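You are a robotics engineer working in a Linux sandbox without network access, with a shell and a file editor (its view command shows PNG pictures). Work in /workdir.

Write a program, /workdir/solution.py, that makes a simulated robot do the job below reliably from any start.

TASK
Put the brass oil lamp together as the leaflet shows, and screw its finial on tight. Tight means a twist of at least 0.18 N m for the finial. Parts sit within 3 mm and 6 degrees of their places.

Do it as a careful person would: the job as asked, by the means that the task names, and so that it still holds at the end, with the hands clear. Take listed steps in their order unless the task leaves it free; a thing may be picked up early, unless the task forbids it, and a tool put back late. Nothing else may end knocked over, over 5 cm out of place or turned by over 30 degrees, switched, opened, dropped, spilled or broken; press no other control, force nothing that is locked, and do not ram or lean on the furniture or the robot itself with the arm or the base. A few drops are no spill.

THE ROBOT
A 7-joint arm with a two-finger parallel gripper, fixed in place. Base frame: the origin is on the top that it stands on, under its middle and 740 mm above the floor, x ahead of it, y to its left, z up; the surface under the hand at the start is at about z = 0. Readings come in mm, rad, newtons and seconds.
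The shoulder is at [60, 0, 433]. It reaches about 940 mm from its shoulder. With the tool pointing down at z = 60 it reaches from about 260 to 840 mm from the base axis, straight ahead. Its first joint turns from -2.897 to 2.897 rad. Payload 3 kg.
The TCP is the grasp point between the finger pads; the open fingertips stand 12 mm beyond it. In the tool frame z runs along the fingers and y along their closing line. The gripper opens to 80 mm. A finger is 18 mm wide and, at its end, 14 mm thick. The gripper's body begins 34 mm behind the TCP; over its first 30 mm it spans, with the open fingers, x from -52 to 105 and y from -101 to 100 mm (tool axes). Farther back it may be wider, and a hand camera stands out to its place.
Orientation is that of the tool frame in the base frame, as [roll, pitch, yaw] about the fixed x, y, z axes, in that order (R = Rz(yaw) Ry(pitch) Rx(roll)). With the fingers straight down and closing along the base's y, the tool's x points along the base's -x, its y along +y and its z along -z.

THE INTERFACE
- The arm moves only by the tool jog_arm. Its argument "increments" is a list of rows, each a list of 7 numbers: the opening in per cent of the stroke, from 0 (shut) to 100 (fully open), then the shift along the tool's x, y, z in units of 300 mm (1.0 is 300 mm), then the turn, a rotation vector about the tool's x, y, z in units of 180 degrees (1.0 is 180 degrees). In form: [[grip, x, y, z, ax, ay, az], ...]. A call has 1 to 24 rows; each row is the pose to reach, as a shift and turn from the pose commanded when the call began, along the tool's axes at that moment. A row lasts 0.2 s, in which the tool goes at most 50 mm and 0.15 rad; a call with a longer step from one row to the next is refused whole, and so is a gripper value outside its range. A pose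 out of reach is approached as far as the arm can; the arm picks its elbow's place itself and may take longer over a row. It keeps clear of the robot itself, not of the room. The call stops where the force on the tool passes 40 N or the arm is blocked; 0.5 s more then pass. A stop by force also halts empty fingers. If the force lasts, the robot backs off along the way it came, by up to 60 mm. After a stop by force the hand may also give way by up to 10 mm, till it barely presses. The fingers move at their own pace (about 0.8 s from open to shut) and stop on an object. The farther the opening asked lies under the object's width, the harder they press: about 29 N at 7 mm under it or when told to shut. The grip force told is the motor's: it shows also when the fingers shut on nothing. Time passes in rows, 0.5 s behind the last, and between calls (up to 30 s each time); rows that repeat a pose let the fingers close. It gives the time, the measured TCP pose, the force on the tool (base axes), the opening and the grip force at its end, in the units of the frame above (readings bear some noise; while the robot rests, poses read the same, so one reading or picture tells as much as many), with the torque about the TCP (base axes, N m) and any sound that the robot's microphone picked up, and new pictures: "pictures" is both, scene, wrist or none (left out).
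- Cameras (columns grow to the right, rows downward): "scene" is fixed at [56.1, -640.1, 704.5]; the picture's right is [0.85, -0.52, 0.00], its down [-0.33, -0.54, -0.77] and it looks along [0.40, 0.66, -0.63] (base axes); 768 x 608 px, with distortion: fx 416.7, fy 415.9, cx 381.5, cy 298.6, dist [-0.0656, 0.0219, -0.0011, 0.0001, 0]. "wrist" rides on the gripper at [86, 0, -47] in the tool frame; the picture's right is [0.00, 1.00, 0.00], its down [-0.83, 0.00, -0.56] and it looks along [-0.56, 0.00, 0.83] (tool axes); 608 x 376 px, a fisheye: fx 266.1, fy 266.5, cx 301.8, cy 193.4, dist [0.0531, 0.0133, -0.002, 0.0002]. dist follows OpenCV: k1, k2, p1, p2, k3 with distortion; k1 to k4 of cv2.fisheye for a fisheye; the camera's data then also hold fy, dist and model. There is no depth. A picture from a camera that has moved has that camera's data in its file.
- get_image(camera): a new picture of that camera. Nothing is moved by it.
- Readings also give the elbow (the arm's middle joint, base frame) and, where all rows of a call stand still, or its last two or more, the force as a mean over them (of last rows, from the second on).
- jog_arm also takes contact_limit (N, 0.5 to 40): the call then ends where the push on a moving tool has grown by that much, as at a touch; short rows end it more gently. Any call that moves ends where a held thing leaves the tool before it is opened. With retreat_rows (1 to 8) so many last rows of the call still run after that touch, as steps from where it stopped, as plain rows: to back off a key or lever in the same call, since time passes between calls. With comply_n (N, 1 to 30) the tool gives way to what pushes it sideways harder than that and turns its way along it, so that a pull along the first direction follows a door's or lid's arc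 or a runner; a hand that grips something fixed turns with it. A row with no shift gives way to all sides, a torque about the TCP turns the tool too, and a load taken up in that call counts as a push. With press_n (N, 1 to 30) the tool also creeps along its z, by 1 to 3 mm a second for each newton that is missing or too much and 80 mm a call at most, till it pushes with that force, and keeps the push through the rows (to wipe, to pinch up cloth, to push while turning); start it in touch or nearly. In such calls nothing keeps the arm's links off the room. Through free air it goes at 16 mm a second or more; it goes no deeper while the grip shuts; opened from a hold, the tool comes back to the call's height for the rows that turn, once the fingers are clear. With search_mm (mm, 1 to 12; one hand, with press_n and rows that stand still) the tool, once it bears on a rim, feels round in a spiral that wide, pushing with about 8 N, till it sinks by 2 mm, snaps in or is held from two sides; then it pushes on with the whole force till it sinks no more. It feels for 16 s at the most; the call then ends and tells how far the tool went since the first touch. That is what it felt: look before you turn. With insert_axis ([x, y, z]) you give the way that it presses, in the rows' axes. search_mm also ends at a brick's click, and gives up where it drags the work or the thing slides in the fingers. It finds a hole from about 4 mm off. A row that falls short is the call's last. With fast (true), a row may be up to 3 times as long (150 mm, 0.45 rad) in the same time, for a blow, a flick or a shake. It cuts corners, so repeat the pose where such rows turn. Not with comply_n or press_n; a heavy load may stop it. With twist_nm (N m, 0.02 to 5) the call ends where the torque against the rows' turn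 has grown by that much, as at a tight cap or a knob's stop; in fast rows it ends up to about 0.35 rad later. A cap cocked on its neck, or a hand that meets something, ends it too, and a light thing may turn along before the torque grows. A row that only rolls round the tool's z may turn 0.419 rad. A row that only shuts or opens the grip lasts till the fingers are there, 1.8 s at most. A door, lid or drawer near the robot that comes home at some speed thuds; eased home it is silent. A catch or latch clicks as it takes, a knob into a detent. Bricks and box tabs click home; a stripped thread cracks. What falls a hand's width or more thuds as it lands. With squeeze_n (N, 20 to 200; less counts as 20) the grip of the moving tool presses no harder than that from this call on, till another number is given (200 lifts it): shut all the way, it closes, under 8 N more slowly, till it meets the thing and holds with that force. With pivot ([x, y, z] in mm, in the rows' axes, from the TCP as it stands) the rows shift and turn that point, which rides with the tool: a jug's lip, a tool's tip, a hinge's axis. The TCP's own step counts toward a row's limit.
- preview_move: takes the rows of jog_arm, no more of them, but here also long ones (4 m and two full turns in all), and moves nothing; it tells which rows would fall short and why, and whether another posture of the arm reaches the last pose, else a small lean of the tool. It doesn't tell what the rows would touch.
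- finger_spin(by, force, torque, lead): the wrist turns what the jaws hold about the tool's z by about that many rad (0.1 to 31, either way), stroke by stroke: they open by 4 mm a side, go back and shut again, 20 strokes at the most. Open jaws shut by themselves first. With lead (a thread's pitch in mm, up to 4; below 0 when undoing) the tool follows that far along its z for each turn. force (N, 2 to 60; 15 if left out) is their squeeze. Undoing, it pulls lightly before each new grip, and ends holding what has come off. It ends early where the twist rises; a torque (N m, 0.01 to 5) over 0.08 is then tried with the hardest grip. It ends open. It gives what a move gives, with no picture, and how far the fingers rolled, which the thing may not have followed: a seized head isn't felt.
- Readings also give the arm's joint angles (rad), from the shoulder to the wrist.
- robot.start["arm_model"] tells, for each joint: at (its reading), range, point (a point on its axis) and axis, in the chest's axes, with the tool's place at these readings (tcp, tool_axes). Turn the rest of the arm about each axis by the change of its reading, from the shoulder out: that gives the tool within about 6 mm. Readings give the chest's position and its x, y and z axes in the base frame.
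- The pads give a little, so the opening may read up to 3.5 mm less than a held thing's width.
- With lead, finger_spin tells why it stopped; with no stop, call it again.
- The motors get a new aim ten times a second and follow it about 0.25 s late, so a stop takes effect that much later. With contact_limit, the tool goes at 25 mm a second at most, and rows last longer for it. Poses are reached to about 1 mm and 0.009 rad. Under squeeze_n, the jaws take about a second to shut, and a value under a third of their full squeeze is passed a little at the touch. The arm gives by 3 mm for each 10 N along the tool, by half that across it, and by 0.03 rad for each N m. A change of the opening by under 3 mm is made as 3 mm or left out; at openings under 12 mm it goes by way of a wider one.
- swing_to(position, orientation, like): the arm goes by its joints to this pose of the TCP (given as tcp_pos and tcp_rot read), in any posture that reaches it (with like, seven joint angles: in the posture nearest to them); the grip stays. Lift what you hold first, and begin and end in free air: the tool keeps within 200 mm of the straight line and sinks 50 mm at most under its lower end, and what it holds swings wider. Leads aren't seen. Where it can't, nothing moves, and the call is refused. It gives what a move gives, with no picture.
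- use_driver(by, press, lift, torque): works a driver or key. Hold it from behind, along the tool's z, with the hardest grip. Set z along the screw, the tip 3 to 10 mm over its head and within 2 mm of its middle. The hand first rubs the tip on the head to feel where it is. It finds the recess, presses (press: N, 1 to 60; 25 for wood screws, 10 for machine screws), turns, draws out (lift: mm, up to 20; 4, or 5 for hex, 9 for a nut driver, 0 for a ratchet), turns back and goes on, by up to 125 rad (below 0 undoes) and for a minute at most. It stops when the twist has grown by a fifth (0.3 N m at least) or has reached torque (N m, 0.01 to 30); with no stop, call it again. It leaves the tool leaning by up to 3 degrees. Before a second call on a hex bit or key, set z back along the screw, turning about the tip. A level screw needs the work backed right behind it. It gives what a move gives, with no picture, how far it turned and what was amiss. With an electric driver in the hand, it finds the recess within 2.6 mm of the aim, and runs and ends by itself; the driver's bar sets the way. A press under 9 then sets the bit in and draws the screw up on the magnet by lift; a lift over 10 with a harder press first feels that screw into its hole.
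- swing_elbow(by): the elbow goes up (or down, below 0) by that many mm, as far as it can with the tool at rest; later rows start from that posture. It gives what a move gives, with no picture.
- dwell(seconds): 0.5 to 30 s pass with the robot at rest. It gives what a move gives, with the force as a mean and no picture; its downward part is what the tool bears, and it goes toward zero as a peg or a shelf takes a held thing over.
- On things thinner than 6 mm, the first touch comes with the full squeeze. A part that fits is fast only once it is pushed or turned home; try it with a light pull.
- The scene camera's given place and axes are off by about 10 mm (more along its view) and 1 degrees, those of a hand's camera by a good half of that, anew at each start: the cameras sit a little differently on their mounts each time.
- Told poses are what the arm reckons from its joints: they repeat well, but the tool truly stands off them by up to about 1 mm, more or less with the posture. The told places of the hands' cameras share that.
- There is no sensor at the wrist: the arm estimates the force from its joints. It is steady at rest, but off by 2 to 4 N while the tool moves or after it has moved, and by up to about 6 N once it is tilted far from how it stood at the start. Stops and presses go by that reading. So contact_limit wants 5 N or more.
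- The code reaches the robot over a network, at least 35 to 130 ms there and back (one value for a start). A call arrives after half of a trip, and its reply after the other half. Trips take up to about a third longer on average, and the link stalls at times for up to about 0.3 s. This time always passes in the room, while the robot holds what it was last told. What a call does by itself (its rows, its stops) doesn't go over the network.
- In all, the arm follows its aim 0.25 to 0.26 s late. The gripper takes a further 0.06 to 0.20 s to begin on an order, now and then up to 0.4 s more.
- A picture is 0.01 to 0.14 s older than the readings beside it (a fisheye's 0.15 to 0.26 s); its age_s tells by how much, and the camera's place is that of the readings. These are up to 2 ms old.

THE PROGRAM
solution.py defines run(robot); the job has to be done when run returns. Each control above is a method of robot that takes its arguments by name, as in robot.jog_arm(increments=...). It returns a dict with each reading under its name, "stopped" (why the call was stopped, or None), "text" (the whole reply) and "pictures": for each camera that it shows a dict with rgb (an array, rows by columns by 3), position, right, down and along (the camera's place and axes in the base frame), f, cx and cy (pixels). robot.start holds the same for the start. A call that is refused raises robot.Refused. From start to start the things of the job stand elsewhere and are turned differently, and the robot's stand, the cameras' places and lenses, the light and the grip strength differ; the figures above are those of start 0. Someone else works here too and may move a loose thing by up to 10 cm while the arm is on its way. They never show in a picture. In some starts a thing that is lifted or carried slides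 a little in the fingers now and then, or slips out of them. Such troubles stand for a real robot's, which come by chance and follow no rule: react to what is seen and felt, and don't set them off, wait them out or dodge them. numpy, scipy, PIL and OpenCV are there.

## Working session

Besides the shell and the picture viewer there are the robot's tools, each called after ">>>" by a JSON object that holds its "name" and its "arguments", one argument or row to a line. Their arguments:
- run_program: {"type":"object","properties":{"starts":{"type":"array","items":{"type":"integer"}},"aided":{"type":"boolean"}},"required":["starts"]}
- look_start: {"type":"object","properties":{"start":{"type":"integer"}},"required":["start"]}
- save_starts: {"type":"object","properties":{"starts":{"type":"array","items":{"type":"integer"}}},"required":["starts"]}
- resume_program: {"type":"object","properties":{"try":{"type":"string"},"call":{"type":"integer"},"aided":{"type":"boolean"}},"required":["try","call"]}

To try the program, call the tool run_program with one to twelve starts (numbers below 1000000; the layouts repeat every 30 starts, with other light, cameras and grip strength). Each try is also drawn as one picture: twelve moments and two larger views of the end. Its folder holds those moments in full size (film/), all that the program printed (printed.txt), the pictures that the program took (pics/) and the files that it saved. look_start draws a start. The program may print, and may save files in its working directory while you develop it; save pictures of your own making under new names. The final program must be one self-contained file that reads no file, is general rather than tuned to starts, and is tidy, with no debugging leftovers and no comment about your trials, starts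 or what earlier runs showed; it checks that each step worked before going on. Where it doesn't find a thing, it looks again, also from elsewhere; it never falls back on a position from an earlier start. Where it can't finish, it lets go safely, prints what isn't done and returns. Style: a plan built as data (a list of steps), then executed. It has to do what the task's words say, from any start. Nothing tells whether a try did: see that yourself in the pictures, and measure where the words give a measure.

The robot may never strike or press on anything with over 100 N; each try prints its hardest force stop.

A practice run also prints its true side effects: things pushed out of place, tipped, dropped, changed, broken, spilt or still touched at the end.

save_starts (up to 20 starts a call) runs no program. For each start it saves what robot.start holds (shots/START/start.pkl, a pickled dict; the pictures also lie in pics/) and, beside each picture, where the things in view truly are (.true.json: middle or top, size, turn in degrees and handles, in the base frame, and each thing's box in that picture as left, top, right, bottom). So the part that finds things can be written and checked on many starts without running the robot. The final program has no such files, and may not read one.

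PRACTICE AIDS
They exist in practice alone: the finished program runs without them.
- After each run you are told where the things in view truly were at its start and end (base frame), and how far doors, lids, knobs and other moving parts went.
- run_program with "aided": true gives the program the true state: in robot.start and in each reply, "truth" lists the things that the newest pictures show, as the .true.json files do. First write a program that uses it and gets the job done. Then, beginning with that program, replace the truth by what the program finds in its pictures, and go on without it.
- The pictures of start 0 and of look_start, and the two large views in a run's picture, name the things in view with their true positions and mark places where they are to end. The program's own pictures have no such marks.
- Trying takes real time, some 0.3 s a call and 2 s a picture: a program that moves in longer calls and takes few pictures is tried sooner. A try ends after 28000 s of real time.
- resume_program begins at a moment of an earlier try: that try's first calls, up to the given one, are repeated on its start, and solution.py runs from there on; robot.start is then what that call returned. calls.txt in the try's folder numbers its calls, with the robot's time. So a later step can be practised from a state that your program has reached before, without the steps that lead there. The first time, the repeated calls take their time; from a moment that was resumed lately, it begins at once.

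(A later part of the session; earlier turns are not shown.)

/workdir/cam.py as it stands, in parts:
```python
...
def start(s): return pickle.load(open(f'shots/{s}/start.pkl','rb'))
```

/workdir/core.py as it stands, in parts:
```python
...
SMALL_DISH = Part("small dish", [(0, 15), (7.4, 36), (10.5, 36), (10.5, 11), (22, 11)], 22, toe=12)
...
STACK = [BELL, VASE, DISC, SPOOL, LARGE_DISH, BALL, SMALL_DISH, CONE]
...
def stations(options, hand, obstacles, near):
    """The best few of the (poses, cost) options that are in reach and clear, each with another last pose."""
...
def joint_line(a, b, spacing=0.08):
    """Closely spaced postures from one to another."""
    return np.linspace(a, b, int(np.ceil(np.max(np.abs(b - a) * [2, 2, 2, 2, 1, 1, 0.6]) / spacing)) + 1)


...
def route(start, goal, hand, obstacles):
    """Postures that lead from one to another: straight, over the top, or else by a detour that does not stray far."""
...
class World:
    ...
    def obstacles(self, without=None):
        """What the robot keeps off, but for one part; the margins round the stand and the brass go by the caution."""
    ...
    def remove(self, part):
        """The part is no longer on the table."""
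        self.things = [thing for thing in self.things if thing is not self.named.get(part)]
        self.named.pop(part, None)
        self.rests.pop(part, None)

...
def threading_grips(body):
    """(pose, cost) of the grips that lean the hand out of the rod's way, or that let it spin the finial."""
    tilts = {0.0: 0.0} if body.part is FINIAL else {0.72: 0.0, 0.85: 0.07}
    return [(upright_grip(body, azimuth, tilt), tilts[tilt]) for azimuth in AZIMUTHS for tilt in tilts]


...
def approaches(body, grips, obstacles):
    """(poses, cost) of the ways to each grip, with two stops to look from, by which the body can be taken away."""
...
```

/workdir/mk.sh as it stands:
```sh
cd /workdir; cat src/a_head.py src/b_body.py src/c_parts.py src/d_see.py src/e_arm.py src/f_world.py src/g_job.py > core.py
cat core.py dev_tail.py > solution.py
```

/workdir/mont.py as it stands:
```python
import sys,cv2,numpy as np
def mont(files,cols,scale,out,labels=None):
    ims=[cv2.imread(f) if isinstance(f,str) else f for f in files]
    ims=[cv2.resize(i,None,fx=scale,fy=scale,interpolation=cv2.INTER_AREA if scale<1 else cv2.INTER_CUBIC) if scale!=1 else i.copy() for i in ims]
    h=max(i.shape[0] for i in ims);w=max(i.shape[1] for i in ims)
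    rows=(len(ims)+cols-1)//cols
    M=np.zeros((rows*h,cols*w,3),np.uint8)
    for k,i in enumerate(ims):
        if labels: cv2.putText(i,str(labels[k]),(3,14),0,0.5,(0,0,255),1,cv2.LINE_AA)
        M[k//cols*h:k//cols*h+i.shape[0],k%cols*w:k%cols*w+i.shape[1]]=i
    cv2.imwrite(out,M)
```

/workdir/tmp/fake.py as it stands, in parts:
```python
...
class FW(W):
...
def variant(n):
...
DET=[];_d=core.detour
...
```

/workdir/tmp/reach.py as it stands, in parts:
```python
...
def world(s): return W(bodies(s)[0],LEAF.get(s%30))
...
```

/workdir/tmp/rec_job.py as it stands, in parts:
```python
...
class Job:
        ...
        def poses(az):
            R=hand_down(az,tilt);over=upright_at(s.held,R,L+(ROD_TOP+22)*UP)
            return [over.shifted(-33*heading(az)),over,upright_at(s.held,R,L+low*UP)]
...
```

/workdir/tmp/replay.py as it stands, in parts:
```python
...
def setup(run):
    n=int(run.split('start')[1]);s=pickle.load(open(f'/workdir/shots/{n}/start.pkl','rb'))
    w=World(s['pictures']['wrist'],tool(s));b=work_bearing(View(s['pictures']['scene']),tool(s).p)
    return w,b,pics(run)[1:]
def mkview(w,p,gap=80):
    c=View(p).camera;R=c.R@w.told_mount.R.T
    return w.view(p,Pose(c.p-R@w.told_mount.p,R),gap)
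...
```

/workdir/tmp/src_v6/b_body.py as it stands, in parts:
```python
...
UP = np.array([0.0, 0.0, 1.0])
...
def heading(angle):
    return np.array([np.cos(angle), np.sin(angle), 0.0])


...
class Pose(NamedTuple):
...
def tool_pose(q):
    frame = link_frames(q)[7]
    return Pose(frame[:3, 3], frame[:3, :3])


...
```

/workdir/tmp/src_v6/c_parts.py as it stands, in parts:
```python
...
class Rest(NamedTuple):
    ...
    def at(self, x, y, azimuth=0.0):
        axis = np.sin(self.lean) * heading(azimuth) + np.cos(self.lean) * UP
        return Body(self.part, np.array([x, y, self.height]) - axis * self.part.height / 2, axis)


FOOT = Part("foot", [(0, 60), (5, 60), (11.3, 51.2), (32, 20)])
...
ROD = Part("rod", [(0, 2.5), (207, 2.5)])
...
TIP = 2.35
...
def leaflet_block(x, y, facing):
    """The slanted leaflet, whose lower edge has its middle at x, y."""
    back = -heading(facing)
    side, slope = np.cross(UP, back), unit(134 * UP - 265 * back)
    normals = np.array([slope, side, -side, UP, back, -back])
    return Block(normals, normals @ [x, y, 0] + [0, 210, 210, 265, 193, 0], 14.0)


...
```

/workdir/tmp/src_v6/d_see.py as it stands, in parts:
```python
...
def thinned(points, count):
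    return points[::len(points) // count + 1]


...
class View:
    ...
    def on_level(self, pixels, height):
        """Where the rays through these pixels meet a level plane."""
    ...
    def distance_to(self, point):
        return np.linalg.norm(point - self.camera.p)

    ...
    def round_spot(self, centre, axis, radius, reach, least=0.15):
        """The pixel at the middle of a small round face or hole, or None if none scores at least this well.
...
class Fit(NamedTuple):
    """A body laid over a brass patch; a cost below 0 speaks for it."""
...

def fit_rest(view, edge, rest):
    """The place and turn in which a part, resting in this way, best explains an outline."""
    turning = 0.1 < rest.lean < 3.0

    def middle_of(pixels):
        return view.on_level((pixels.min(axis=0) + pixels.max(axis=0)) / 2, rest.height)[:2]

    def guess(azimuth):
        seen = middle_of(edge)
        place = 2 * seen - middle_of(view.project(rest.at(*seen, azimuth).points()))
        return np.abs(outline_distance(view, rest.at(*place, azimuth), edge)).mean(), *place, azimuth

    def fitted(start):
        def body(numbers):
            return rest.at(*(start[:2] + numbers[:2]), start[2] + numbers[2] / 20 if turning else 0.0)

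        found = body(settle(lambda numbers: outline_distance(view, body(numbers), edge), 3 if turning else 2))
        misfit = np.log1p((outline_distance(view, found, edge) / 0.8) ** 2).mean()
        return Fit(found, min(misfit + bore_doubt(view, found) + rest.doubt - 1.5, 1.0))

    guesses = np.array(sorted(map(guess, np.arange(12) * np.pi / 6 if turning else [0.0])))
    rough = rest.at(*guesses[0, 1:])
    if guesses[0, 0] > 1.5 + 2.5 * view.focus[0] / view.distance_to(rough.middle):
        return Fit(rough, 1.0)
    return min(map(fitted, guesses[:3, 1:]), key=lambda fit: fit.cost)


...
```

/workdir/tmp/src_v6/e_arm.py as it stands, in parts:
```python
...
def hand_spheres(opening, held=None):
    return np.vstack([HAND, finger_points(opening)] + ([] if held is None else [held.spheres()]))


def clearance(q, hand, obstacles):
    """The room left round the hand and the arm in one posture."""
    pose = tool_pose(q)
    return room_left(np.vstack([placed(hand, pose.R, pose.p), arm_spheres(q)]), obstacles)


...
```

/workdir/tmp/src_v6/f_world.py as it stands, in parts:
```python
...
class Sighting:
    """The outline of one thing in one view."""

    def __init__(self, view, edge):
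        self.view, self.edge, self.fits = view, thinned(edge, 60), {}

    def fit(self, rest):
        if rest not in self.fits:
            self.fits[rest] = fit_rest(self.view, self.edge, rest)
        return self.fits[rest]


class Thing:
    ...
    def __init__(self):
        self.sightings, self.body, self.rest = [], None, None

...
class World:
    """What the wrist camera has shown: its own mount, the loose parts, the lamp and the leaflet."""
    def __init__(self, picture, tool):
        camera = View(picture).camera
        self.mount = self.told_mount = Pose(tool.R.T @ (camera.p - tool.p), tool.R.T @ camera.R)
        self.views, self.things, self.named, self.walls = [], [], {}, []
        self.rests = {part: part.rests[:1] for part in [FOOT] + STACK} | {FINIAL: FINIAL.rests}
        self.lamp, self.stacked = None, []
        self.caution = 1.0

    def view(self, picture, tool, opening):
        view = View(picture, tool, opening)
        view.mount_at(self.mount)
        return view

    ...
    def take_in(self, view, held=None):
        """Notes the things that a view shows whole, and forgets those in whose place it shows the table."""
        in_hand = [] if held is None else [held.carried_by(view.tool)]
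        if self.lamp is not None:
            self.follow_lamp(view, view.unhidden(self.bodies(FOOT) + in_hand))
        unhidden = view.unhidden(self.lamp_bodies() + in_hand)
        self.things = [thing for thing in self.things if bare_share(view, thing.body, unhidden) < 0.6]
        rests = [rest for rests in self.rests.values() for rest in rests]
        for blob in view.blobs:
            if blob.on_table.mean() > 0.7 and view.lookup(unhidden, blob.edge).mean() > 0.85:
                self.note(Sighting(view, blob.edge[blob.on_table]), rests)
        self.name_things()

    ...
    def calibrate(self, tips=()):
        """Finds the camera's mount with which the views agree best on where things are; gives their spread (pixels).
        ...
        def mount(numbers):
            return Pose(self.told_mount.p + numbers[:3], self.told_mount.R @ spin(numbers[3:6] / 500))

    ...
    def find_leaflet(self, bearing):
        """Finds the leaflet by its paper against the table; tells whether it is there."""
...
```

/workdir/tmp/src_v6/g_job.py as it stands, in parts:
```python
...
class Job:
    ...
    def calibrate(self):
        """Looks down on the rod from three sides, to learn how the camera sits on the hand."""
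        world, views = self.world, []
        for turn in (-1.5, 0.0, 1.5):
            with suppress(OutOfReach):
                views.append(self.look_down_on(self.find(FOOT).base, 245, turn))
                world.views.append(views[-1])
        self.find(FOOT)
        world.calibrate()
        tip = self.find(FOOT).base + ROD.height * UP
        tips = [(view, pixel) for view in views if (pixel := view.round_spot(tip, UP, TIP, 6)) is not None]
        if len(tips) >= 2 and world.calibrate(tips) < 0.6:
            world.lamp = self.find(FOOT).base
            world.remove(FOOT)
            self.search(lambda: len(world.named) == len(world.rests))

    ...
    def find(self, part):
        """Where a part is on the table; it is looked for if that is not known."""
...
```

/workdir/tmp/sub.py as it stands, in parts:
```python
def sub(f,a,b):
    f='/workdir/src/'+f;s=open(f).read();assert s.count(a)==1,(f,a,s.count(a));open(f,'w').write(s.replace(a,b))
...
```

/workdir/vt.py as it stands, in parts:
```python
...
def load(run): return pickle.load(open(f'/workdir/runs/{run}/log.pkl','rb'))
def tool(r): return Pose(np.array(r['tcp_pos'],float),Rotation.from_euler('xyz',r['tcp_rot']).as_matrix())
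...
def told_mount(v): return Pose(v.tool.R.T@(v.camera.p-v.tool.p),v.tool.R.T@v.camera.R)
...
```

```bash
cd /workdir && python3 - <<'EOF'
import sys; sys.path.insert(0,'tmp')
from sub import *
sub('d_see.py','''def fit_rest(view, edge, rest):
    """The place and turn in which a part, resting in this way, best explains an outline."""
    turning = 0.1 < rest.lean < 3.0
''','''def fit_rest(view, edge, rest, scale_doubt):
    """The place and turn in which a part, resting in this way, best explains an outline.

    scale_doubt is the share by which things may look too large or too small in the view.
    """
    turning = 0.1 < rest.lean < 3.0
    pixels_per_mm = view.focus[0] / view.distance_to(view.on_level(edge.mean(axis=0), rest.height))
    tolerance = 0.8 + scale_doubt * rest.part.radius * pixels_per_mm
''')
sub('d_see.py','''found, edge) / 0.8) ** 2)''','''found, edge) / tolerance) ** 2)''')
sub('d_see.py','''    rough = rest.at(*guesses[0, 1:])
    if guesses[0, 0] > 1.5 + 2.5 * view.focus[0] / view.distance_to(rough.middle):
        return Fit(rough, 1.0)
''','''    if guesses[0, 0] > tolerance + 0.7 + 2.5 * pixels_per_mm:
        return Fit(rest.at(*guesses[0, 1:]), 1.0)
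''')
sub('f_world.py','''    def __init__(self, view, edge):
        self.view, self.edge, self.fits = view, thinned(edge, 60), {}
''','''    def __init__(self, view, edge, scale_doubt):
        self.view, self.edge, self.scale_doubt, self.fits = view, thinned(edge, 60), scale_doubt, {}
''')
sub('f_world.py','fit_rest(self.view, self.edge, rest)','fit_rest(self.view, self.edge, rest, self.scale_doubt)')
sub('f_world.py','Sighting(view, blob.edge[blob.on_table])','Sighting(view, blob.edge[blob.on_table], self.scale_doubt)')
sub('f_world.py','''        self.caution = 1.0
''','''        self.scale_doubt, self.caution = 0.05, 1.0
''')
sub('g_job.py','''        self.find(FOOT)
        world.calibrate()
''','''        self.find(FOOT)
        world.scale_doubt = 0.0
        world.calibrate()
''')
EOF
sh mk.sh
cat > tmp/rcal.py <<'EOF'
"""Replays survey + calibration on recorded pictures with extra errors in the told mount."""
import sys; sys.path.insert(0,'/workdir/tmp')
from replay import *
from multiprocessing import Pool
def one(a):
    run,extra=a
    L=load(run);S=[e for e in L if e[0]=='survey'];C=[e for e in L if e[0]=='calibrate>look_down_on'][:3]
    ref=[e for e in L if e[0].startswith('thread')][0][2];true=Pose(*ref['mount'])
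    v0=view(S[0][1]);w=World(S[0][1]['pictures']['wrist'],v0.tool)
    w.mount=w.told_mount=Pose(true.p+extra*true.R[:,2]+np.array([3,-3,0]),w.told_mount.R)
    if OLD: w.scale_doubt=0
    def look(e): v=w.view(e[1]['pictures']['wrist'],tool(e[1]),e[1]['finger_gap']);w.take_in(v);w.views.append(v);return v
    for e in S[:3]: look(e)
    if FOOT not in w.named: return '%4d: nofoot1'%extra
    w.calibrate()
    if FOOT not in w.named: return '%4d: nofoot2'%extra
    e1=np.linalg.norm((w.named[FOOT].body.base-ref['lamp']))
    V=[look(e) for e in C]
    if FOOT not in w.named: return '%4d: nofoot3'%extra
    w.scale_doubt=0;w.calibrate()
    if FOOT not in w.named: return '%4d: nofoot4'%extra
    tip=w.named[FOOT].body.base+ROD.height*UP
    tips=[(v,p) for v in V if (p:=v.round_spot(tip,UP,TIP,6)) is not None]
    s=w.calibrate(tips)
    return '%4d: e1 %2.0f t%d n%2d dm %.1f'%(extra,e1,len(tips),len(w.named),np.linalg.norm(w.mount.p-true.p))
OLD=0
if __name__=='__main__':
    with Pool(2) as P:
        for run in sys.argv[1:]:
            print(run,' | '.join(P.map(one,[(run,x) for x in (-32,-20,20,32)])),flush=True)
EOF
time OMP_NUM_THREADS=1 timeout 550 python3 tmp/rcal.py 034_start120 034_start121 034_start122 034_start123 034_start124 034_start125 034_start127 034_start128 034_start129 034_start131 034_start132 034_start133
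```

```text
034_start120  -32: e1 197 t3 n10 dm 0.1 |  -20: e1  9 t3 n10 dm 0.0 |   20: e1  9 t3 n10 dm 0.1 |   32: e1 15 t3 n10 dm 0.3
034_start121  -32: e1 333 t3 n10 dm 0.1 |  -20: e1  9 t3 n10 dm 0.1 |   20: e1  9 t3 n10 dm 0.0 |   32: e1 14 t3 n10 dm 0.0
034_start122  -32: e1  9 t3 n10 dm 0.1 |  -20: e1  8 t3 n10 dm 0.1 |   20: e1  8 t3 n10 dm 0.1 |   32: e1 12 t3 n10 dm 0.2
034_start123  -32: e1  6 t3 n10 dm 0.1 |  -20: e1  9 t3 n10 dm 0.1 |   20: e1  8 t3 n10 dm 0.0 |   32: e1 13 t3 n10 dm 0.0
034_start124  -32: e1 395 t3 n10 dm 0.3 |  -20: e1 11 t3 n10 dm 0.1 |   20: e1 11 t3 n10 dm 0.0 |   32: e1 18 t3 n10 dm 1.0
034_start125  -32: e1 285 t0 n10 dm 1.8 |  -20: e1  9 t3 n10 dm 0.1 |   20: e1 11 t3 n10 dm 0.0 |   32: e1 16 t3 n10 dm 0.2
034_start127  -32: e1  7 t3 n10 dm 0.1 |  -20: e1  9 t3 n10 dm 0.0 |   20: e1  8 t3 n10 dm 0.1 |   32: e1 14 t3 n10 dm 0.1
034_start128  -32: e1 282 t3 n10 dm 0.1 |  -20: e1 16 t3 n10 dm 0.0 |   20: e1 13 t3 n10 dm 0.1 |   32: e1 21 t3 n10 dm 1.1
034_start129  -32: e1 21 t3 n10 dm 0.1 |  -20: e1 13 t3 n10 dm 0.1 |   20: e1 12 t3 n10 dm 0.0 |   32: e1 18 t3 n10 dm 0.0
034_start131  -32: e1 27 t0 n10 dm 1.5 |  -20: e1  8 t3 n10 dm 0.0 |   20: e1 10 t3 n10 dm 0.1 |   32: e1 15 t3 n10 dm 0.2
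034_start132  -32: e1 18 t3 n 9 dm 0.2 |  -20: e1 11 t3 n 9 dm 0.0 |   20: e1 11 t3 n 9 dm 0.1 |   32: nofoot4
034_start133  -32: e1 27 t3 n10 dm 0.0 |  -20: e1  9 t3 n10 dm 0.0 |   20: e1  9 t3 n10 dm 0.0 |   32: e1 14 t3 n10 dm 0.1
real	7m20.847s
user	14m2.575s
sys	0m1.491s
```

View /workdir/runs/035_start229/film.png

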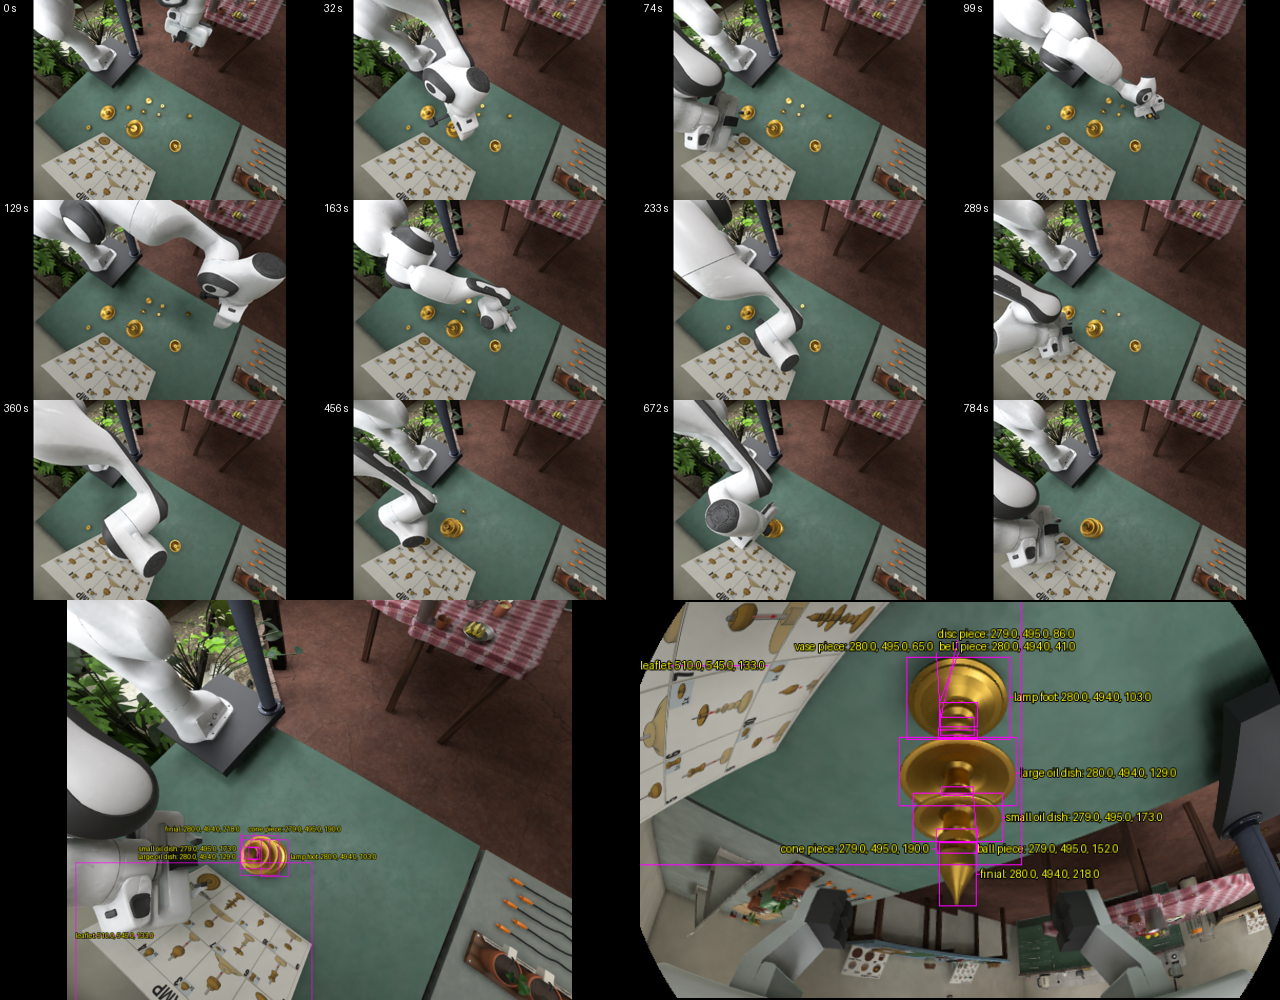

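```bash
cd /workdir && cat runs/035_start229/pics/000_scene.json; echo; python3 - <<'EOF'
import json,glob,pickle,numpy as np
calls={int(l.split()[0]):l.strip() for l in open('runs/035_start229/calls.txt')}
P={int(f.split('/')[-1][:3]):json.load(open(f))['position'] for f in glob.glob('runs/035_start229/pics/*_wrist.json')}
for n in range(180,240): print(calls[n],P.get(n,''))
for n in range(30):
    s=pickle.load(open(f'shots/{n}/start.pkl','rb'));print(n,s['pictures']['scene']['position'],end='; ')
EOF
grep "  ! \| X " runs/033_start27/trace.txt | cut -c1-250; ls runs/035_start229/film
```

```text
{"position": [215.6, 647.0, 699.9], "right": [-0.5562, 0.8311, 0.0], "down": [0.7775, 0.5203, -0.3533], "along": [-0.2936, -0.1965, -0.9355], "f": 306.4, "cx": 381.5, "cy": 298.6, "fy": 305.9, "dist": [-0.0656, 0.0219, -0.0011, 0.0001, 0], "model": "radial", "age_s": 0.044}
180 358.5 s jog_arm [302.2, 265.6, 148.0]
181 360.1 s jog_arm 
182 363.0 s jog_arm 
183 366.2 s jog_arm 
184 367.8 s jog_arm [311.0, 240.6, 117.6]
185 369.5 s jog_arm 
186 370.9 s jog_arm 
187 373.8 s swing_to 
188 374.6 s jog_arm 
189 377.5 s jog_arm [280.0, 493.8, 338.8]
190 387.4 s swing_to 
191 388.3 s jog_arm 
192 401.5 s swing_to 
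193 402.8 s swing_to 
194 402.9 s preview_move 
195 403.9 s jog_arm 
196 405.8 s jog_arm 
197 406.5 s jog_arm 
198 409.2 s jog_arm 
199 410.4 s jog_arm [424.5, 375.0, 201.9]
200 411.1 s jog_arm 
201 414.2 s jog_arm 
202 417.7 s swing_to 
203 418.6 s swing_to 
204 418.6 s preview_move 
205 419.4 s jog_arm [81.0, 611.2, 198.8]
206 421.6 s jog_arm 
207 423.1 s jog_arm [114.5, 572.1, 139.1]
208 426.1 s jog_arm 
209 428.5 s jog_arm 
210 429.8 s jog_arm [132.8, 551.5, 108.9]
211 431.4 s jog_arm 
212 432.7 s jog_arm 
213 436.9 s swing_to 
214 437.6 s jog_arm [281.6, 493.3, 337.9]
215 439.7 s jog_arm 
216 444.2 s swing_to 
217 447.6 s swing_to 
218 447.6 s preview_move 
219 448.4 s jog_arm 
220 450.1 s jog_arm 
221 450.9 s jog_arm 
222 452.5 s jog_arm 
223 456.1 s swing_to 
224 457.8 s swing_to [424.2, 374.7, 224.1]
225 458.6 s jog_arm 
226 460.1 s jog_arm 
227 463.3 s swing_to 
228 465.6 s swing_to 
229 468.1 s swing_to 
230 468.1 s preview_move 
231 468.9 s jog_arm 
232 470.8 s jog_arm [237.1, 727.8, 209.6]
233 471.5 s jog_arm 
234 474.4 s jog_arm [218.8, 778.7, 149.6]
235 475.7 s jog_arm 
236 476.5 s jog_arm 
237 479.6 s jog_arm 
238 482.8 s swing_to [209.2, 805.3, 119.4]
239 484.6 s swing_to 
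0 [  56.1 -640.1  704.5]; 1 [ 398.6 -489.6  702.6]; 2 [401.9 495.1 699.9]; 3 [ 219.  -642.6  700.9]; 4 [224.  639.  704.5]; 5 [  56.8 -496.6  701. ]; 6 [224.8 489.2 544.6]; 7 [  58.9 -496.4  702.3]; 8 [  57.8 -494.7  702.2]; 9 [ 59.6 648.6 702.5]; 10 [  52.6 -487.6  705.8]; 11 [  55.4 -640.1  703.9]; 12 [225.9 490.6 543.8]; 13 [  54.9 -640.7  703.2]; 14 [227.6 493.6 702.7]; 15 [224.7 638.3 705.8]; 16 [ 54.3 639.3 704.3]; 17 [226.1 638.7 546.2]; 18 [393.4 646.8 540.9]; 19 [ 51.8 644.3 540.2]; 20 [  51.5 -487.4  705.8]; 21 [226.1 638.8 546. ]; 22 [393.  650.5 700.7]; 23 [ 56.8 640.6 544.5]; 24 [222.7 648.2 699.3]; 25 [404.5 489.4 544.2]; 26 [395.4 497.3 699.9]; 27 [  60.  -643.5  704.7]; 28 [  58.3 -489.6  547. ]; 29 [  56.6 -640.6  704.2];   19.6   ! swing off True [-0.9  0.   0.6  2.6  0.5  0.9  0.6] [-0.7  0.   0.4  2.6  0.5  0.9  0.6]
 149.8   ! swing off True [-0.8  0.   0.5  2.5  0.3  0.9 -2.6] [-0.5  0.   0.3  2.5  0.3  0.9 -2.6]
 394.2   ! detour 4
 402.1   ! swing_to thread>fetch>take>visit>travel tcp [-131.9 -482.3  123. ] gap 45.6 F [3.8, 5.1, 2.9] the force on the tool passed its limit at 40 N (the readings are from after the stop); the commanded pose is n  
 402.1   ! swing off False [-1.5  0.6 -0.4  2.2  0.1  0.4 -1.6] [-1.5  0.6 -0.4  2.3  0.1  0.4 -1.7]
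 402.1   X travel Failure the arm does not get where it should
 402.1   X visit Failure the arm does not get where it should
 402.1   X take Failure the arm does not get where it should
 513.4   ! jog_arm start_thread>enter tcp [428.9   4.  220.1] gap 26.2 F [-1.4, 2.7, 1.8] stopped in row 3: it sank and bears again, or is held from two sides; the commanded pose is now the measured o  
 541.0   ! finger_spin start_thread tcp [428.2   4.1 218.8] gap 41.3 F [0.8, 0.6, 1.0]   6.004
 606.6   ! finger_spin screw_tight tcp [428.5   4.3 215.2] gap 41.3 F [-0.4, 2.2, 1.7]   13.998
 665.9   ! finger_spin screw_tight tcp [428.7   4.3 211.7] gap 41.3 F [-2.4, 0.0, -0.3]   13.998
 710.8   ! finger_spin screw_tight tcp [428.3   4.9 214.3] gap 41.3 F [-1.8, 0.7, 0.7] the twist at the wrist rose to the torque asked for  4.014
 741.2   ! finger_spin screw_tight tcp [428.6   4.6 215. ] gap 41.3 F [1.2, 3.1, 2.5] the twist at the wrist rose to the torque asked for  0.524
 785.9   ! finger_spin screw_tight tcp [428.6   4.1 214.4] gap 41.6 F [-1.1, 0.7, 0.5] the twist at the wrist rose to the torque asked for  0.75
 836.5   ! finger_spin screw_tight tcp [428.9   4.1 217.1] gap 41.3 F [-1.6, 1.4, -0.3] the twist at the wrist rose to the torque asked for  0.384
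 879.8   ! finger_spin screw_tight tcp [428.2   3.6 215.8] gap 41.3 F [-0.8, 0.3, 0.0] the twist at the wrist rose to the torque asked for  3.543
 930.5   ! finger_spin screw_tight tcp [429.    3.4 214.9] gap 41.3 F [-1.6, 2.5, 0.6] the twist at the wrist rose to the torque asked for  0.035
 979.3   ! finger_spin screw_tight tcp [428.1   4.5 214.3] gap 41.3 F [-2.1, -1.0, -1.7] the twist at the wrist rose to the torque asked for  1.379
1039.3   ! finger_spin screw_tight tcp [427.9   3.8 214.4] gap 41.3 F [-1.1, 2.2, 1.0] the twist at the wrist rose to the torque asked for  4.171
1058.5   ! finger_spin screw_tight tcp [428.5   3.9 214.8] gap 41.6 F [0.1, 1.4, -0.4] the twist at the wrist rose to the torque asked for  0.035
1145.8   ! finger_spin screw_tight tcp [426.5   4.6 214.7] gap 41.6 F [-0.4, -1.6, -0.9] the twist at the wrist rose to the torque asked for  1.78
00_0s.png
01_32s.png
02_74s.png
03_99s.png
04_129s.png
05_163s.png
06_233s.png
07_289s.png
08_360s.png
09_456s.png
10_672s.png
11_784s.png
```

```bash
cd /workdir && cat > tmp/calls.py <<'EOF'
import json,glob,sys
run=sys.argv[1]
P={int(f.split('/')[-1][:3]):json.load(open(f))['position'] for f in glob.glob(f'/workdir/runs/{run}/pics/*_wrist.json')}
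k=0
for l in open(f'/workdir/runs/{run}/calls.txt'):
    n=int(l.split()[0]);k+='preview' not in l
    if int(sys.argv[2])<=n<=int(sys.argv[3]): print(l.strip(),k,P.get(n,''))
EOF
python3 tmp/calls.py 035_start229 140 262 | awk '{printf "%s | ", $0} NR%3==0{print ""}'; grep -n "pic " runs/034_start120/trace.txt | sed -n '7,14p' | cut -c1-120; ls runs/034_start120/pics | grep json | sed -n '8,16p'; sed -n 14,40p runs/034_start120/calls.txt | tr '\n' '|'
```

```text
140 289.1 s swing_to 130  | 141 289.8 s jog_arm 131  | 142 292.8 s jog_arm 132  | 
143 295.8 s swing_to 133  | 144 297.8 s swing_to 134  | 145 297.8 s preview_move 134 [424.1, 374.5, 158.6] | 
146 298.6 s jog_arm 135  | 147 300.6 s jog_arm 136  | 148 301.3 s jog_arm 137  | 
149 304.3 s jog_arm 138  | 150 305.4 s jog_arm 139  | 151 306.2 s jog_arm 140 [84.5, 594.8, 199.2] | 
152 309.3 s jog_arm 141  | 153 311.4 s swing_to 142 [43.7, 560.5, 139.0] | 154 313.2 s swing_to 143  | 
155 313.2 s preview_move 143  | 156 314.0 s jog_arm 144  | 157 317.3 s jog_arm 145 [23.2, 545.4, 108.6] | 
158 318.9 s jog_arm 146  | 159 322.1 s jog_arm 147  | 160 326.2 s jog_arm 148  | 
161 327.4 s jog_arm 149 [279.7, 492.4, 337.8] | 162 329.4 s jog_arm 150  | 163 330.7 s jog_arm 151  | 
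164 333.6 s swing_to 152  | 165 334.4 s jog_arm 153  | 166 336.0 s jog_arm 154  | 
167 338.2 s swing_to 155  | 168 341.6 s swing_to 156  | 169 341.7 s preview_move 156  | 
170 342.5 s jog_arm 157  | 171 344.4 s jog_arm 158  | 172 345.1 s jog_arm 159  | 
173 348.2 s jog_arm 160 [423.9, 374.9, 176.3] | 174 349.5 s jog_arm 161  | 175 350.3 s jog_arm 162  | 
176 353.4 s jog_arm 163  | 177 355.6 s swing_to 164  | 178 355.7 s preview_move 164 [283.6, 316.2, 208.1] | 
179 356.4 s jog_arm 165  | 180 358.5 s jog_arm 166 [302.2, 265.6, 148.0] | 181 360.1 s jog_arm 167  | 
182 363.0 s jog_arm 168  | 183 366.2 s jog_arm 169  | 184 367.8 s jog_arm 170 [311.0, 240.6, 117.6] | 
185 369.5 s jog_arm 171  | 186 370.9 s jog_arm 172  | 187 373.8 s swing_to 173  | 
188 374.6 s jog_arm 174  | 189 377.5 s jog_arm 175 [280.0, 493.8, 338.8] | 190 387.4 s swing_to 176  | 
191 388.3 s jog_arm 177  | 192 401.5 s swing_to 178  | 193 402.8 s swing_to 179  | 
194 402.9 s preview_move 179  | 195 403.9 s jog_arm 180  | 196 405.8 s jog_arm 181  | 
197 406.5 s jog_arm 182  | 198 409.2 s jog_arm 183  | 199 410.4 s jog_arm 184 [424.5, 375.0, 201.9] | 
200 411.1 s jog_arm 185  | 201 414.2 s jog_arm 186  | 202 417.7 s swing_to 187  | 
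203 418.6 s swing_to 188  | 204 418.6 s preview_move 188  | 205 419.4 s jog_arm 189 [81.0, 611.2, 198.8] | 
206 421.6 s jog_arm 190  | 207 423.1 s jog_arm 191 [114.5, 572.1, 139.1] | 208 426.1 s jog_arm 192  | 
209 428.5 s jog_arm 193  | 210 429.8 s jog_arm 194 [132.8, 551.5, 108.9] | 211 431.4 s jog_arm 195  | 
212 432.7 s jog_arm 196  | 213 436.9 s swing_to 197  | 214 437.6 s jog_arm 198 [281.6, 493.3, 337.9] | 
215 439.7 s jog_arm 199  | 216 444.2 s swing_to 200  | 217 447.6 s swing_to 201  | 
218 447.6 s preview_move 201  | 219 448.4 s jog_arm 202  | 220 450.1 s jog_arm 203  | 
221 450.9 s jog_arm 204  | 222 452.5 s jog_arm 205  | 223 456.1 s swing_to 206  | 
224 457.8 s swing_to 207 [424.2, 374.7, 224.1] | 225 458.6 s jog_arm 208  | 226 460.1 s jog_arm 209  | 
227 463.3 s swing_to 210  | 228 465.6 s swing_to 211  | 229 468.1 s swing_to 212  | 
230 468.1 s preview_move 212  | 231 468.9 s jog_arm 213  | 232 470.8 s jog_arm 214 [237.1, 727.8, 209.6] | 
233 471.5 s jog_arm 215  | 234 474.4 s jog_arm 216 [218.8, 778.7, 149.6] | 235 475.7 s jog_arm 217  | 
236 476.5 s jog_arm 218  | 237 479.6 s jog_arm 219  | 238 482.8 s swing_to 220 [209.2, 805.3, 119.4] | 
239 484.6 s swing_to 221  | 240 487.2 s swing_to 222  | 241 487.3 s preview_move 222  | 
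242 488.1 s jog_arm 223  | 243 490.0 s jog_arm 224 [278.8, 493.0, 344.5] | 244 491.5 s jog_arm 225  | 
245 494.7 s jog_arm 226  | 246 496.2 s jog_arm 227  | 247 497.8 s jog_arm 228  | 
248 499.1 s jog_arm 229  | 249 500.5 s jog_arm 230  | 250 504.5 s swing_to 231  | 
251 505.3 s jog_arm 232  | 252 507.0 s jog_arm 233  | 253 512.9 s swing_to 234 [423.7, 374.7, 245.6] | 
254 513.0 s preview_move 234  | 255 513.7 s jog_arm 235  | 256 515.8 s jog_arm 236  | 
257 516.5 s jog_arm 237  | 258 519.1 s jog_arm 238 [467.9, 188.1, 198.9] | 259 520.5 s jog_arm 239  | 
260 521.2 s jog_arm 240 [450.9, 235.6, 139.7] | 261 524.3 s jog_arm 241  | 262 526.6 s swing_to 242  | 
11:  39.9   pic 6 thread>fetch>take tcp [449.8 -23.  106.7] gap 56.2
13:  42.5   pic 7 thread>fetch>take tcp [404.9 -47.5  46.4] gap 56.2
15:  47.9   pic 8 thread>fetch>take tcp [381.6 -60.5  16.3] gap 39.2
18:  54.5   pic 9 thread>enter>sight tcp [434.9 198.5 245.1] gap 39.2
24:  77.2   pic 10 is_seated>sits_at tcp [474.3 115.8 107.3] gap 79.9
27:  95.6   pic 11 thread>fetch>take tcp [748.7 307.9 106.5] gap 51.8
29:  98.4   pic 12 thread>fetch>take tcp [797.8 326.6  46.6] gap 51.8
31: 103.3   pic 13 thread>fetch>take tcp [823.6 335.3  16.7] gap 35.6
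016_wrist.json
022_wrist.json
025_wrist.json
029_wrist.json
035_wrist.json
048_wrist.json
054_wrist.json
056_wrist.json
060_wrist.json
14 34.8 s jog_arm|15 37.5 s swing_to|16 39.0 s swing_to|17 39.1 s preview_move|18 39.9 s jog_arm|19 41.7 s jog_arm|20 42.5 s jog_arm|21 45.1 s jog_arm|22 47.0 s jog_arm|23 47.9 s jog_arm|24 50.8 s jog_arm|25 52.2 s swing_to|26 53.6 s swing_to|27 53.7 s preview_move|28 54.5 s jog_arm|29 56.5 s jog_arm|30 58.1 s jog_arm|31 61.3 s jog_arm|32 66.1 s jog_arm|33 67.3 s jog_arm|34 69.5 s jog_arm|35 70.7 s jog_arm|36 74.8 s swing_to|37 76.4 s swing_to|38 77.2 s jog_arm|39 81.2 s jog_arm|40 94.8 s swing_to|
```

```bash
cd /workdir && cat > solution.py <<'EOF'
def run(robot):
    print(robot.start["text"][:1500])
    robot.get_image(camera="scene"); robot.get_image(camera="wrist")
EOF
```

```text
(no output)
```

>>> {"name": "resume_program", "arguments": {
  "try": "035_start229",
  "call": 190,
  "aided": true
}}

```text
start 229: the program ran to its end; ended at 388 s after 2 calls; force stops 1, the hardest at 40 N; side effects: none; picture: runs/037_start229/film.png
truly, at the start (base frame, mm): lamp foot middle [279.0, 494.0, 103.0], turned -138.0 degrees; bell piece middle [190.0, 369.0, 9.0], turned -107.0 degrees; vase piece middle [7.0, 757.0, 15.0], turned 130.0 degrees; disc piece middle [68.0, 460.0, 6.0], turned 21.0 degrees; spool piece middle [49.0, 565.0, 12.0], turned -86.0 degrees; large oil dish middle [301.0, 270.0, 13.0], turned 89.0 degrees; ball piece middle [112.0, 576.0, 10.0], turned -112.0 degrees; small oil dish middle [222.0, 774.0, 11.0], turned 31.0 degrees; cone piece middle [453.0, 230.0, 6.0], turned 106.0 degrees; finial middle [154.0, 469.0, 14.0], turned -85.0 degrees
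truly, at the end (base frame, mm): lamp foot middle [279.0, 494.0, 103.0], turned -138.0 degrees; bell piece middle [280.0, 494.0, 41.0], turned -173.0 degrees; vase piece middle [280.0, 495.0, 65.0], turned 127.0 degrees; disc piece middle [279.0, 495.0, 86.0], turned -9.0 degrees; spool piece middle [279.0, 494.0, 104.0], turned -87.0 degrees; large oil dish middle [280.0, 494.0, 129.0], turned 74.0 degrees; ball piece middle [279.0, 495.0, 152.0], turned -151.0 degrees; small oil dish middle [222.0, 774.0, 11.0], turned 31.0 degrees; finial middle [154.0, 469.0, 14.0], turned -85.0 degrees; leaflet middle [510.0, 545.0, 133.0], turned -89.0 degrees
time: 387.4
tcp_pos: [523.4, 524.2, 262.5]
tcp_rot: [-2.688, -0.133, -0.433]
contact_force: [-3.9, 0.9, -0.6]
moment: [-0.1, -0.42, -0.23]
finger_gap: 34.3
finger_force: 0.0
joint angles: [0.768, 0.531, 0.075, 1.969, -0.08, 0.173, -1.841]
elbow: [222.1, 165.1, 664.1]
chest position: [-0.0, -0.1, 433.0]
chest axes: [[1.0, 0.0, 0.0], [0.0, 1.0, 0.0], [0.0, 0.0, 1.0]]
stops so far: 1, the hardest at 40 N
stopped: the force on the tool passed its limit at 40 N (the readings are from after the stop); the commanded pose is now the measured one
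```

```bash
cd /workdir && cp core.py solution.py; ls runs/037_start229/pics runs/037_start229/film; python3 - <<'EOF'
import sys; sys.path.insert(0,'/workdir')
from mont import *
import glob
f=sorted(glob.glob('/workdir/runs/037_start229/pics/*.png'))
mont(f[-2:],2,1.1,'/workdir/tmp/m.png')
EOF
```

```text
runs/037_start229/film:
00_0s.png
01_32s.png
02_53s.png
03_80s.png
04_99s.png
05_129s.png
06_155s.png
07_194s.png
08_233s.png
09_289s.png
10_342s.png
11_388s.png

runs/037_start229/pics:
229_scene.json
229_scene.png
230_wrist.json
230_wrist.png
```

View /workdir/tmp/m.png

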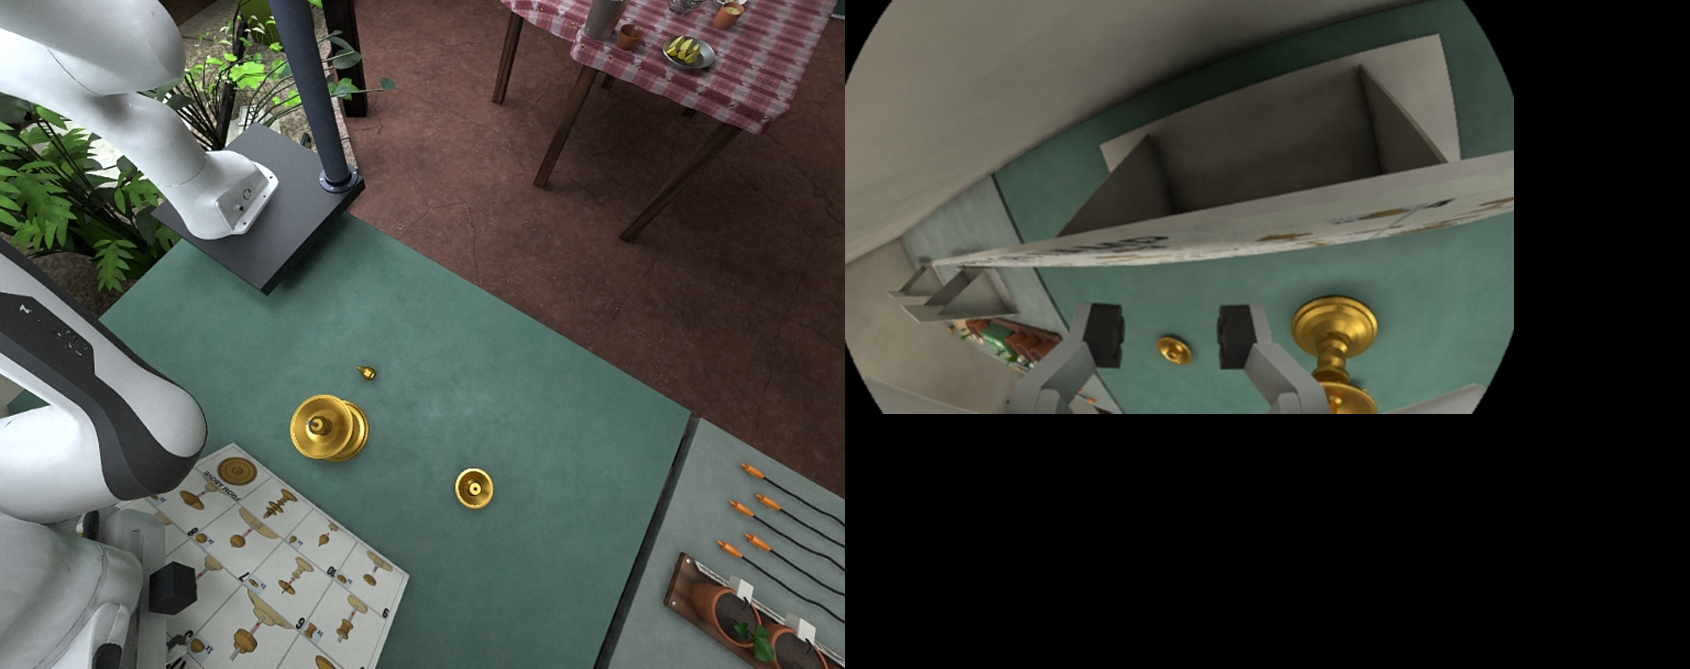

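```bash
cd /workdir && cat > tmp/r229.py <<'EOF'
import sys; sys.path.insert(0,'/workdir/tmp')
from replay import *
w,b,P=setup('035_start229');w.scale_doubt=0
for p in P[:3]:
    v=mkview(w,p);w.take_in(v);w.views.append(v)
w.calibrate();print(w.find_leaflet(b),w.mount.p-w.told_mount.p)
for x in w.walls: print(x.normals,x.offsets)
f=np.radians(-89)-np.pi/2;e=np.array([510,545,0])+96.5*heading(f);T=leaflet_block(e[0],e[1],f);print('true',T.normals,T.offsets)
q=np.array([0.768, 0.531, 0.075, 1.969, -0.08, 0.173, -1.841])
print(tool_pose(q).p)
h=hand_spheres(34.3)
print('est',clearance(q,h,w.walls[:1]),'true',clearance(q,h,[T]),'wall',clearance(q,h,w.walls[1:]))
for p in P:
    if 195<p['n']<207: print(p['n'],mkview(w,p).tool.p)
EOF
OMP_NUM_THREADS=1 python3 tmp/r229.py; cat > solution.py <<'EOF'
def run(robot):
    print(robot.start["text"][:600])
EOF
```

```text
True [ 1.31  3.12 -3.45]
[[-0.89 -0.03  0.45]
 [-0.04  1.    0.  ]
 [ 0.04 -1.   -0.  ]
 [ 0.    0.    1.  ]
 [ 1.    0.04 -0.  ]
 [-1.   -0.04  0.  ]] [-386.94  732.63 -312.63  265.    626.6  -433.6 ]
[[-1.   -0.01  0.  ]] [-642.62]
[[-1.   -0.01  0.  ]
 [-0.   -0.   -1.  ]] [-592.62 -310.  ]
true [[-0.89 -0.02  0.45]
 [-0.02  1.    0.  ]
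 [ 0.02 -1.   -0.  ]
 [ 0.    0.    1.  ]
 [ 1.    0.02 -0.  ]
 [-1.   -0.02  0.  ]] [-377.43  746.02 -326.02  265.    615.93 -422.93]
[522.64 524.36 261.45]
est -11.643318687627811 true -11.039341743653722 wall -30.27420361667373
199 [350.01 437.94 186.82]
205 [ 59.37 637.18 106.09]
```

>>> {"name": "resume_program", "arguments": {
  "try": "035_start229",
  "call": 189,
  "aided": true
}}

```text
start 229: the program ran to its end; ended at 378 s after 0 calls; force stops 0; side effects: none; picture: runs/038_start229/film.png
truly, at the start (base frame, mm): lamp foot middle [279.0, 494.0, 103.0], turned -138.0 degrees; bell piece middle [190.0, 369.0, 9.0], turned -107.0 degrees; vase piece middle [7.0, 757.0, 15.0], turned 130.0 degrees; disc piece middle [68.0, 460.0, 6.0], turned 21.0 degrees; spool piece middle [49.0, 565.0, 12.0], turned -86.0 degrees; large oil dish middle [301.0, 270.0, 13.0], turned 89.0 degrees; ball piece middle [112.0, 576.0, 10.0], turned -112.0 degrees; small oil dish middle [222.0, 774.0, 11.0], turned 31.0 degrees; cone piece middle [453.0, 230.0, 6.0], turned 106.0 degrees; finial middle [154.0, 469.0, 14.0], turned -85.0 degrees
truly, at the end (base frame, mm): lamp foot middle [279.0, 494.0, 103.0], turned -138.0 degrees; bell piece middle [280.0, 494.0, 41.0], turned -173.0 degrees; vase piece middle [280.0, 495.0, 65.0], turned 127.0 degrees; disc piece middle [279.0, 495.0, 86.0], turned -9.0 degrees; spool piece middle [279.0, 494.0, 104.0], turned -87.0 degrees; large oil dish middle [280.0, 494.0, 129.0], turned 74.0 degrees; ball piece middle [279.0, 495.0, 152.0], turned -151.0 degrees; small oil dish middle [222.0, 774.0, 11.0], turned 31.0 degrees; finial middle [154.0, 469.0, 14.0], turned -85.0 degrees;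 leaflet middle [510.0, 545.0, 133.0], turned -89.0 degrees
time: 377.5
tcp_pos: [351.2, 436.5, 208.8]
tcp_rot: [-3.14, 0.353, -0.7]
contact_force: [-2.5, 1.5, -2.3]
mean force: [-2.49, 1.51, -2.3]
moment: [-0.13, -0.05, 0.0]
finger_gap: 34.3
finger_force: 0.1
joint angles: [0.33, 0.38, 0.583, 2.316, 0.298, 0.518, -1.824]
elbow: [216.8, 102.1, 701.1]
joints allow a turn about the tool's z of: [4.189, -2.793]
chest position: [-0.0, -0.1, 433.0]
chest axes: [[1.0, 0.0, 0.0], [0.0, 1.0, 0.0], [0.0, 0.0, 1.0]]
```

```bash
cd /workdir && cp core.py solution.py; cat > tmp/r229b.py <<'EOF'
import sys; sys.path.insert(0,'/workdir/tmp')
import replay
w0,b,P=replay.setup('035_start229');w0.scale_doubt=0
for p in P[:3]:
    v=replay.mkview(w0,p);w0.take_in(v);w0.views.append(v)
w0.calibrate();w0.find_leaflet(b)
from fake import *
B,leaf=variant(19);w=FW(B,leaf);w.walls=w0.walls
for p in STACK[:6]: w.remove(p);w.stacked.append(p)
q0=np.array([0.33, 0.38, 0.583, 2.316, 0.298, 0.518, -1.824]);qs=np.array([0.768, 0.531, 0.075, 1.969, -0.08, 0.173, -1.841])
hand=hand_spheres(34.3);b=B[SMALL_DISH];obs=w.obstacles(SMALL_DISH)
print('start',clearance(q0,hand,w.obstacles()))
for q in np.linspace(q0,qs,11): print('  ',tool_pose(q).p,['%.0f'%clearance(q,hand,[o]) for o in w.walls])
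st=stations(approaches(b,threading_grips(b),obs),hand,obs,q0)
for s in st[:10]:
    print(s.q,s.poses[0].p,'%.2f'%s.cost,clearance(s.q,hand,w.obstacles()))
for k in range(5):
    t=time.time();DET.clear();r=route(q0,st[0].q,hand,w.obstacles());print(DET,time.time()-t)
    for a,q in zip([q0]+r,r): print('    ',q,tool_pose(q).p,'min clear %.0f'%min(clearance(x,hand,w.walls) for x in joint_line(a,q,0.02)))
    if not DET: break
EOF
OMP_NUM_THREADS=1 python3 tmp/r229b.py
```

```text
start 58.93001861030359
   [350.66 436.87 208.85] ['59', '155', '107']
   [370.31 445.4  210.43] ['45', '142', '94']
   [389.69 453.8  212.63] ['31', '129', '81']
   [408.74 462.12 215.54] ['19', '114', '66']
   [427.33 470.43 219.23] ['7', '97', '49']
   [445.35 478.81 223.78] ['-3', '81', '33']
   [462.7  487.33 229.26] ['-11', '66', '18']
   [479.23 496.07 235.73] ['-4', '52', '4']
   [494.83 505.11 243.23] ['2', '39', '-9']
   [509.35 514.51 251.79] ['-5', '28', '-20']
   [522.64 524.36 261.45] ['-12', '18', '-30']
[ 1.88  1.03 -0.48  1.84  0.1  -0.26 -2.55] [181.86 703.48 117.17] 0.15 21.257615276142587
[ 1.16  0.97  0.38  1.58 -1.68  0.68 -1.1 ] [160.51 721.4  117.17] 0.18 33.00457828085139
[ 1.09  0.95  0.39  1.64 -1.84  0.55 -1.13] [170.4  711.51 117.17] 0.19 33.88811266155828
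[ 1.22  1.01  0.39  1.49 -1.54  0.83 -1.08] [152.48 732.86 117.17] 0.19 31.21691625757262
[ 1.62  0.96 -0.24  1.86  0.05 -0.36 -2.87] [194.55 697.57 117.17] 0.20 33.13535376675337
[ 1.61  0.95 -0.38  1.62  1.78  0.6   1.12] [249.45 697.57 117.17] 0.22 33.707933021286735
[ 1.71  0.95 -0.42  1.65  1.95  0.48  1.17] [235.94 693.95 117.17] 0.25 33.68072123075093
[ 1.23  0.97  0.34  1.62 -1.86  0.76 -0.89] [150.58 713.07 105.88] 0.25 33.06030748963738
[0.66 1.14 0.67 1.54 0.26 0.38 1.57] [273.6  711.51 117.17] 0.26 18.751289899750176
[ 1.27  1.09  0.41  1.35 -1.43  0.98 -1.06] [146.57 745.55 117.17] 0.26 29.452539892770787
['+'] 0.520561933517456
     [ 1.29 -0.    0.44  2.34  0.1   0.43 -1.55] [-33.62 565.84 381.73] min clear 59
     [ 1.88  1.03 -0.48  1.84  0.1  -0.26 -2.55] [181.45 703.34 117.41] min clear 184
['+'] 0.46331095695495605
     [ 1.38  0.45 -0.01  1.62  0.27  0.06 -2.15] [236.98 789.93 529.22] min clear 57
     [ 1.88  1.03 -0.48  1.84  0.1  -0.26 -2.55] [181.45 703.34 117.41] min clear 184
['+'] 0.4916830062866211
     [ 0.81  0.64  0.47  1.61 -0.22  0.99 -1.15] [297.14 638.94 279.15] min clear 59
     [ 1.88  1.03 -0.48  1.84  0.1  -0.26 -2.55] [181.45 703.34 117.41] min clear 137
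['+'] 0.39832377433776855
     [ 1.16  0.57 -0.22  1.99  0.11  0.12 -1.7 ] [475.99 553.81 242.46] min clear -1
     [ 1.99  0.76 -1.03  1.67 -0.09 -0.28 -1.57] [335.59 763.03 543.03] min clear 13
     [ 1.88  1.03 -0.48  1.84  0.1  -0.26 -2.55] [181.45 703.34 117.41] min clear 184
['+'] 0.45189595222473145
     [ 0.68  0.28  0.35  1.91  0.49 -0.18 -2.54] [504.95 597.29 546.07] min clear 5
     [ 1.88  1.03 -0.48  1.84  0.1  -0.26 -2.55] [181.45 703.34 117.41] min clear 7
```

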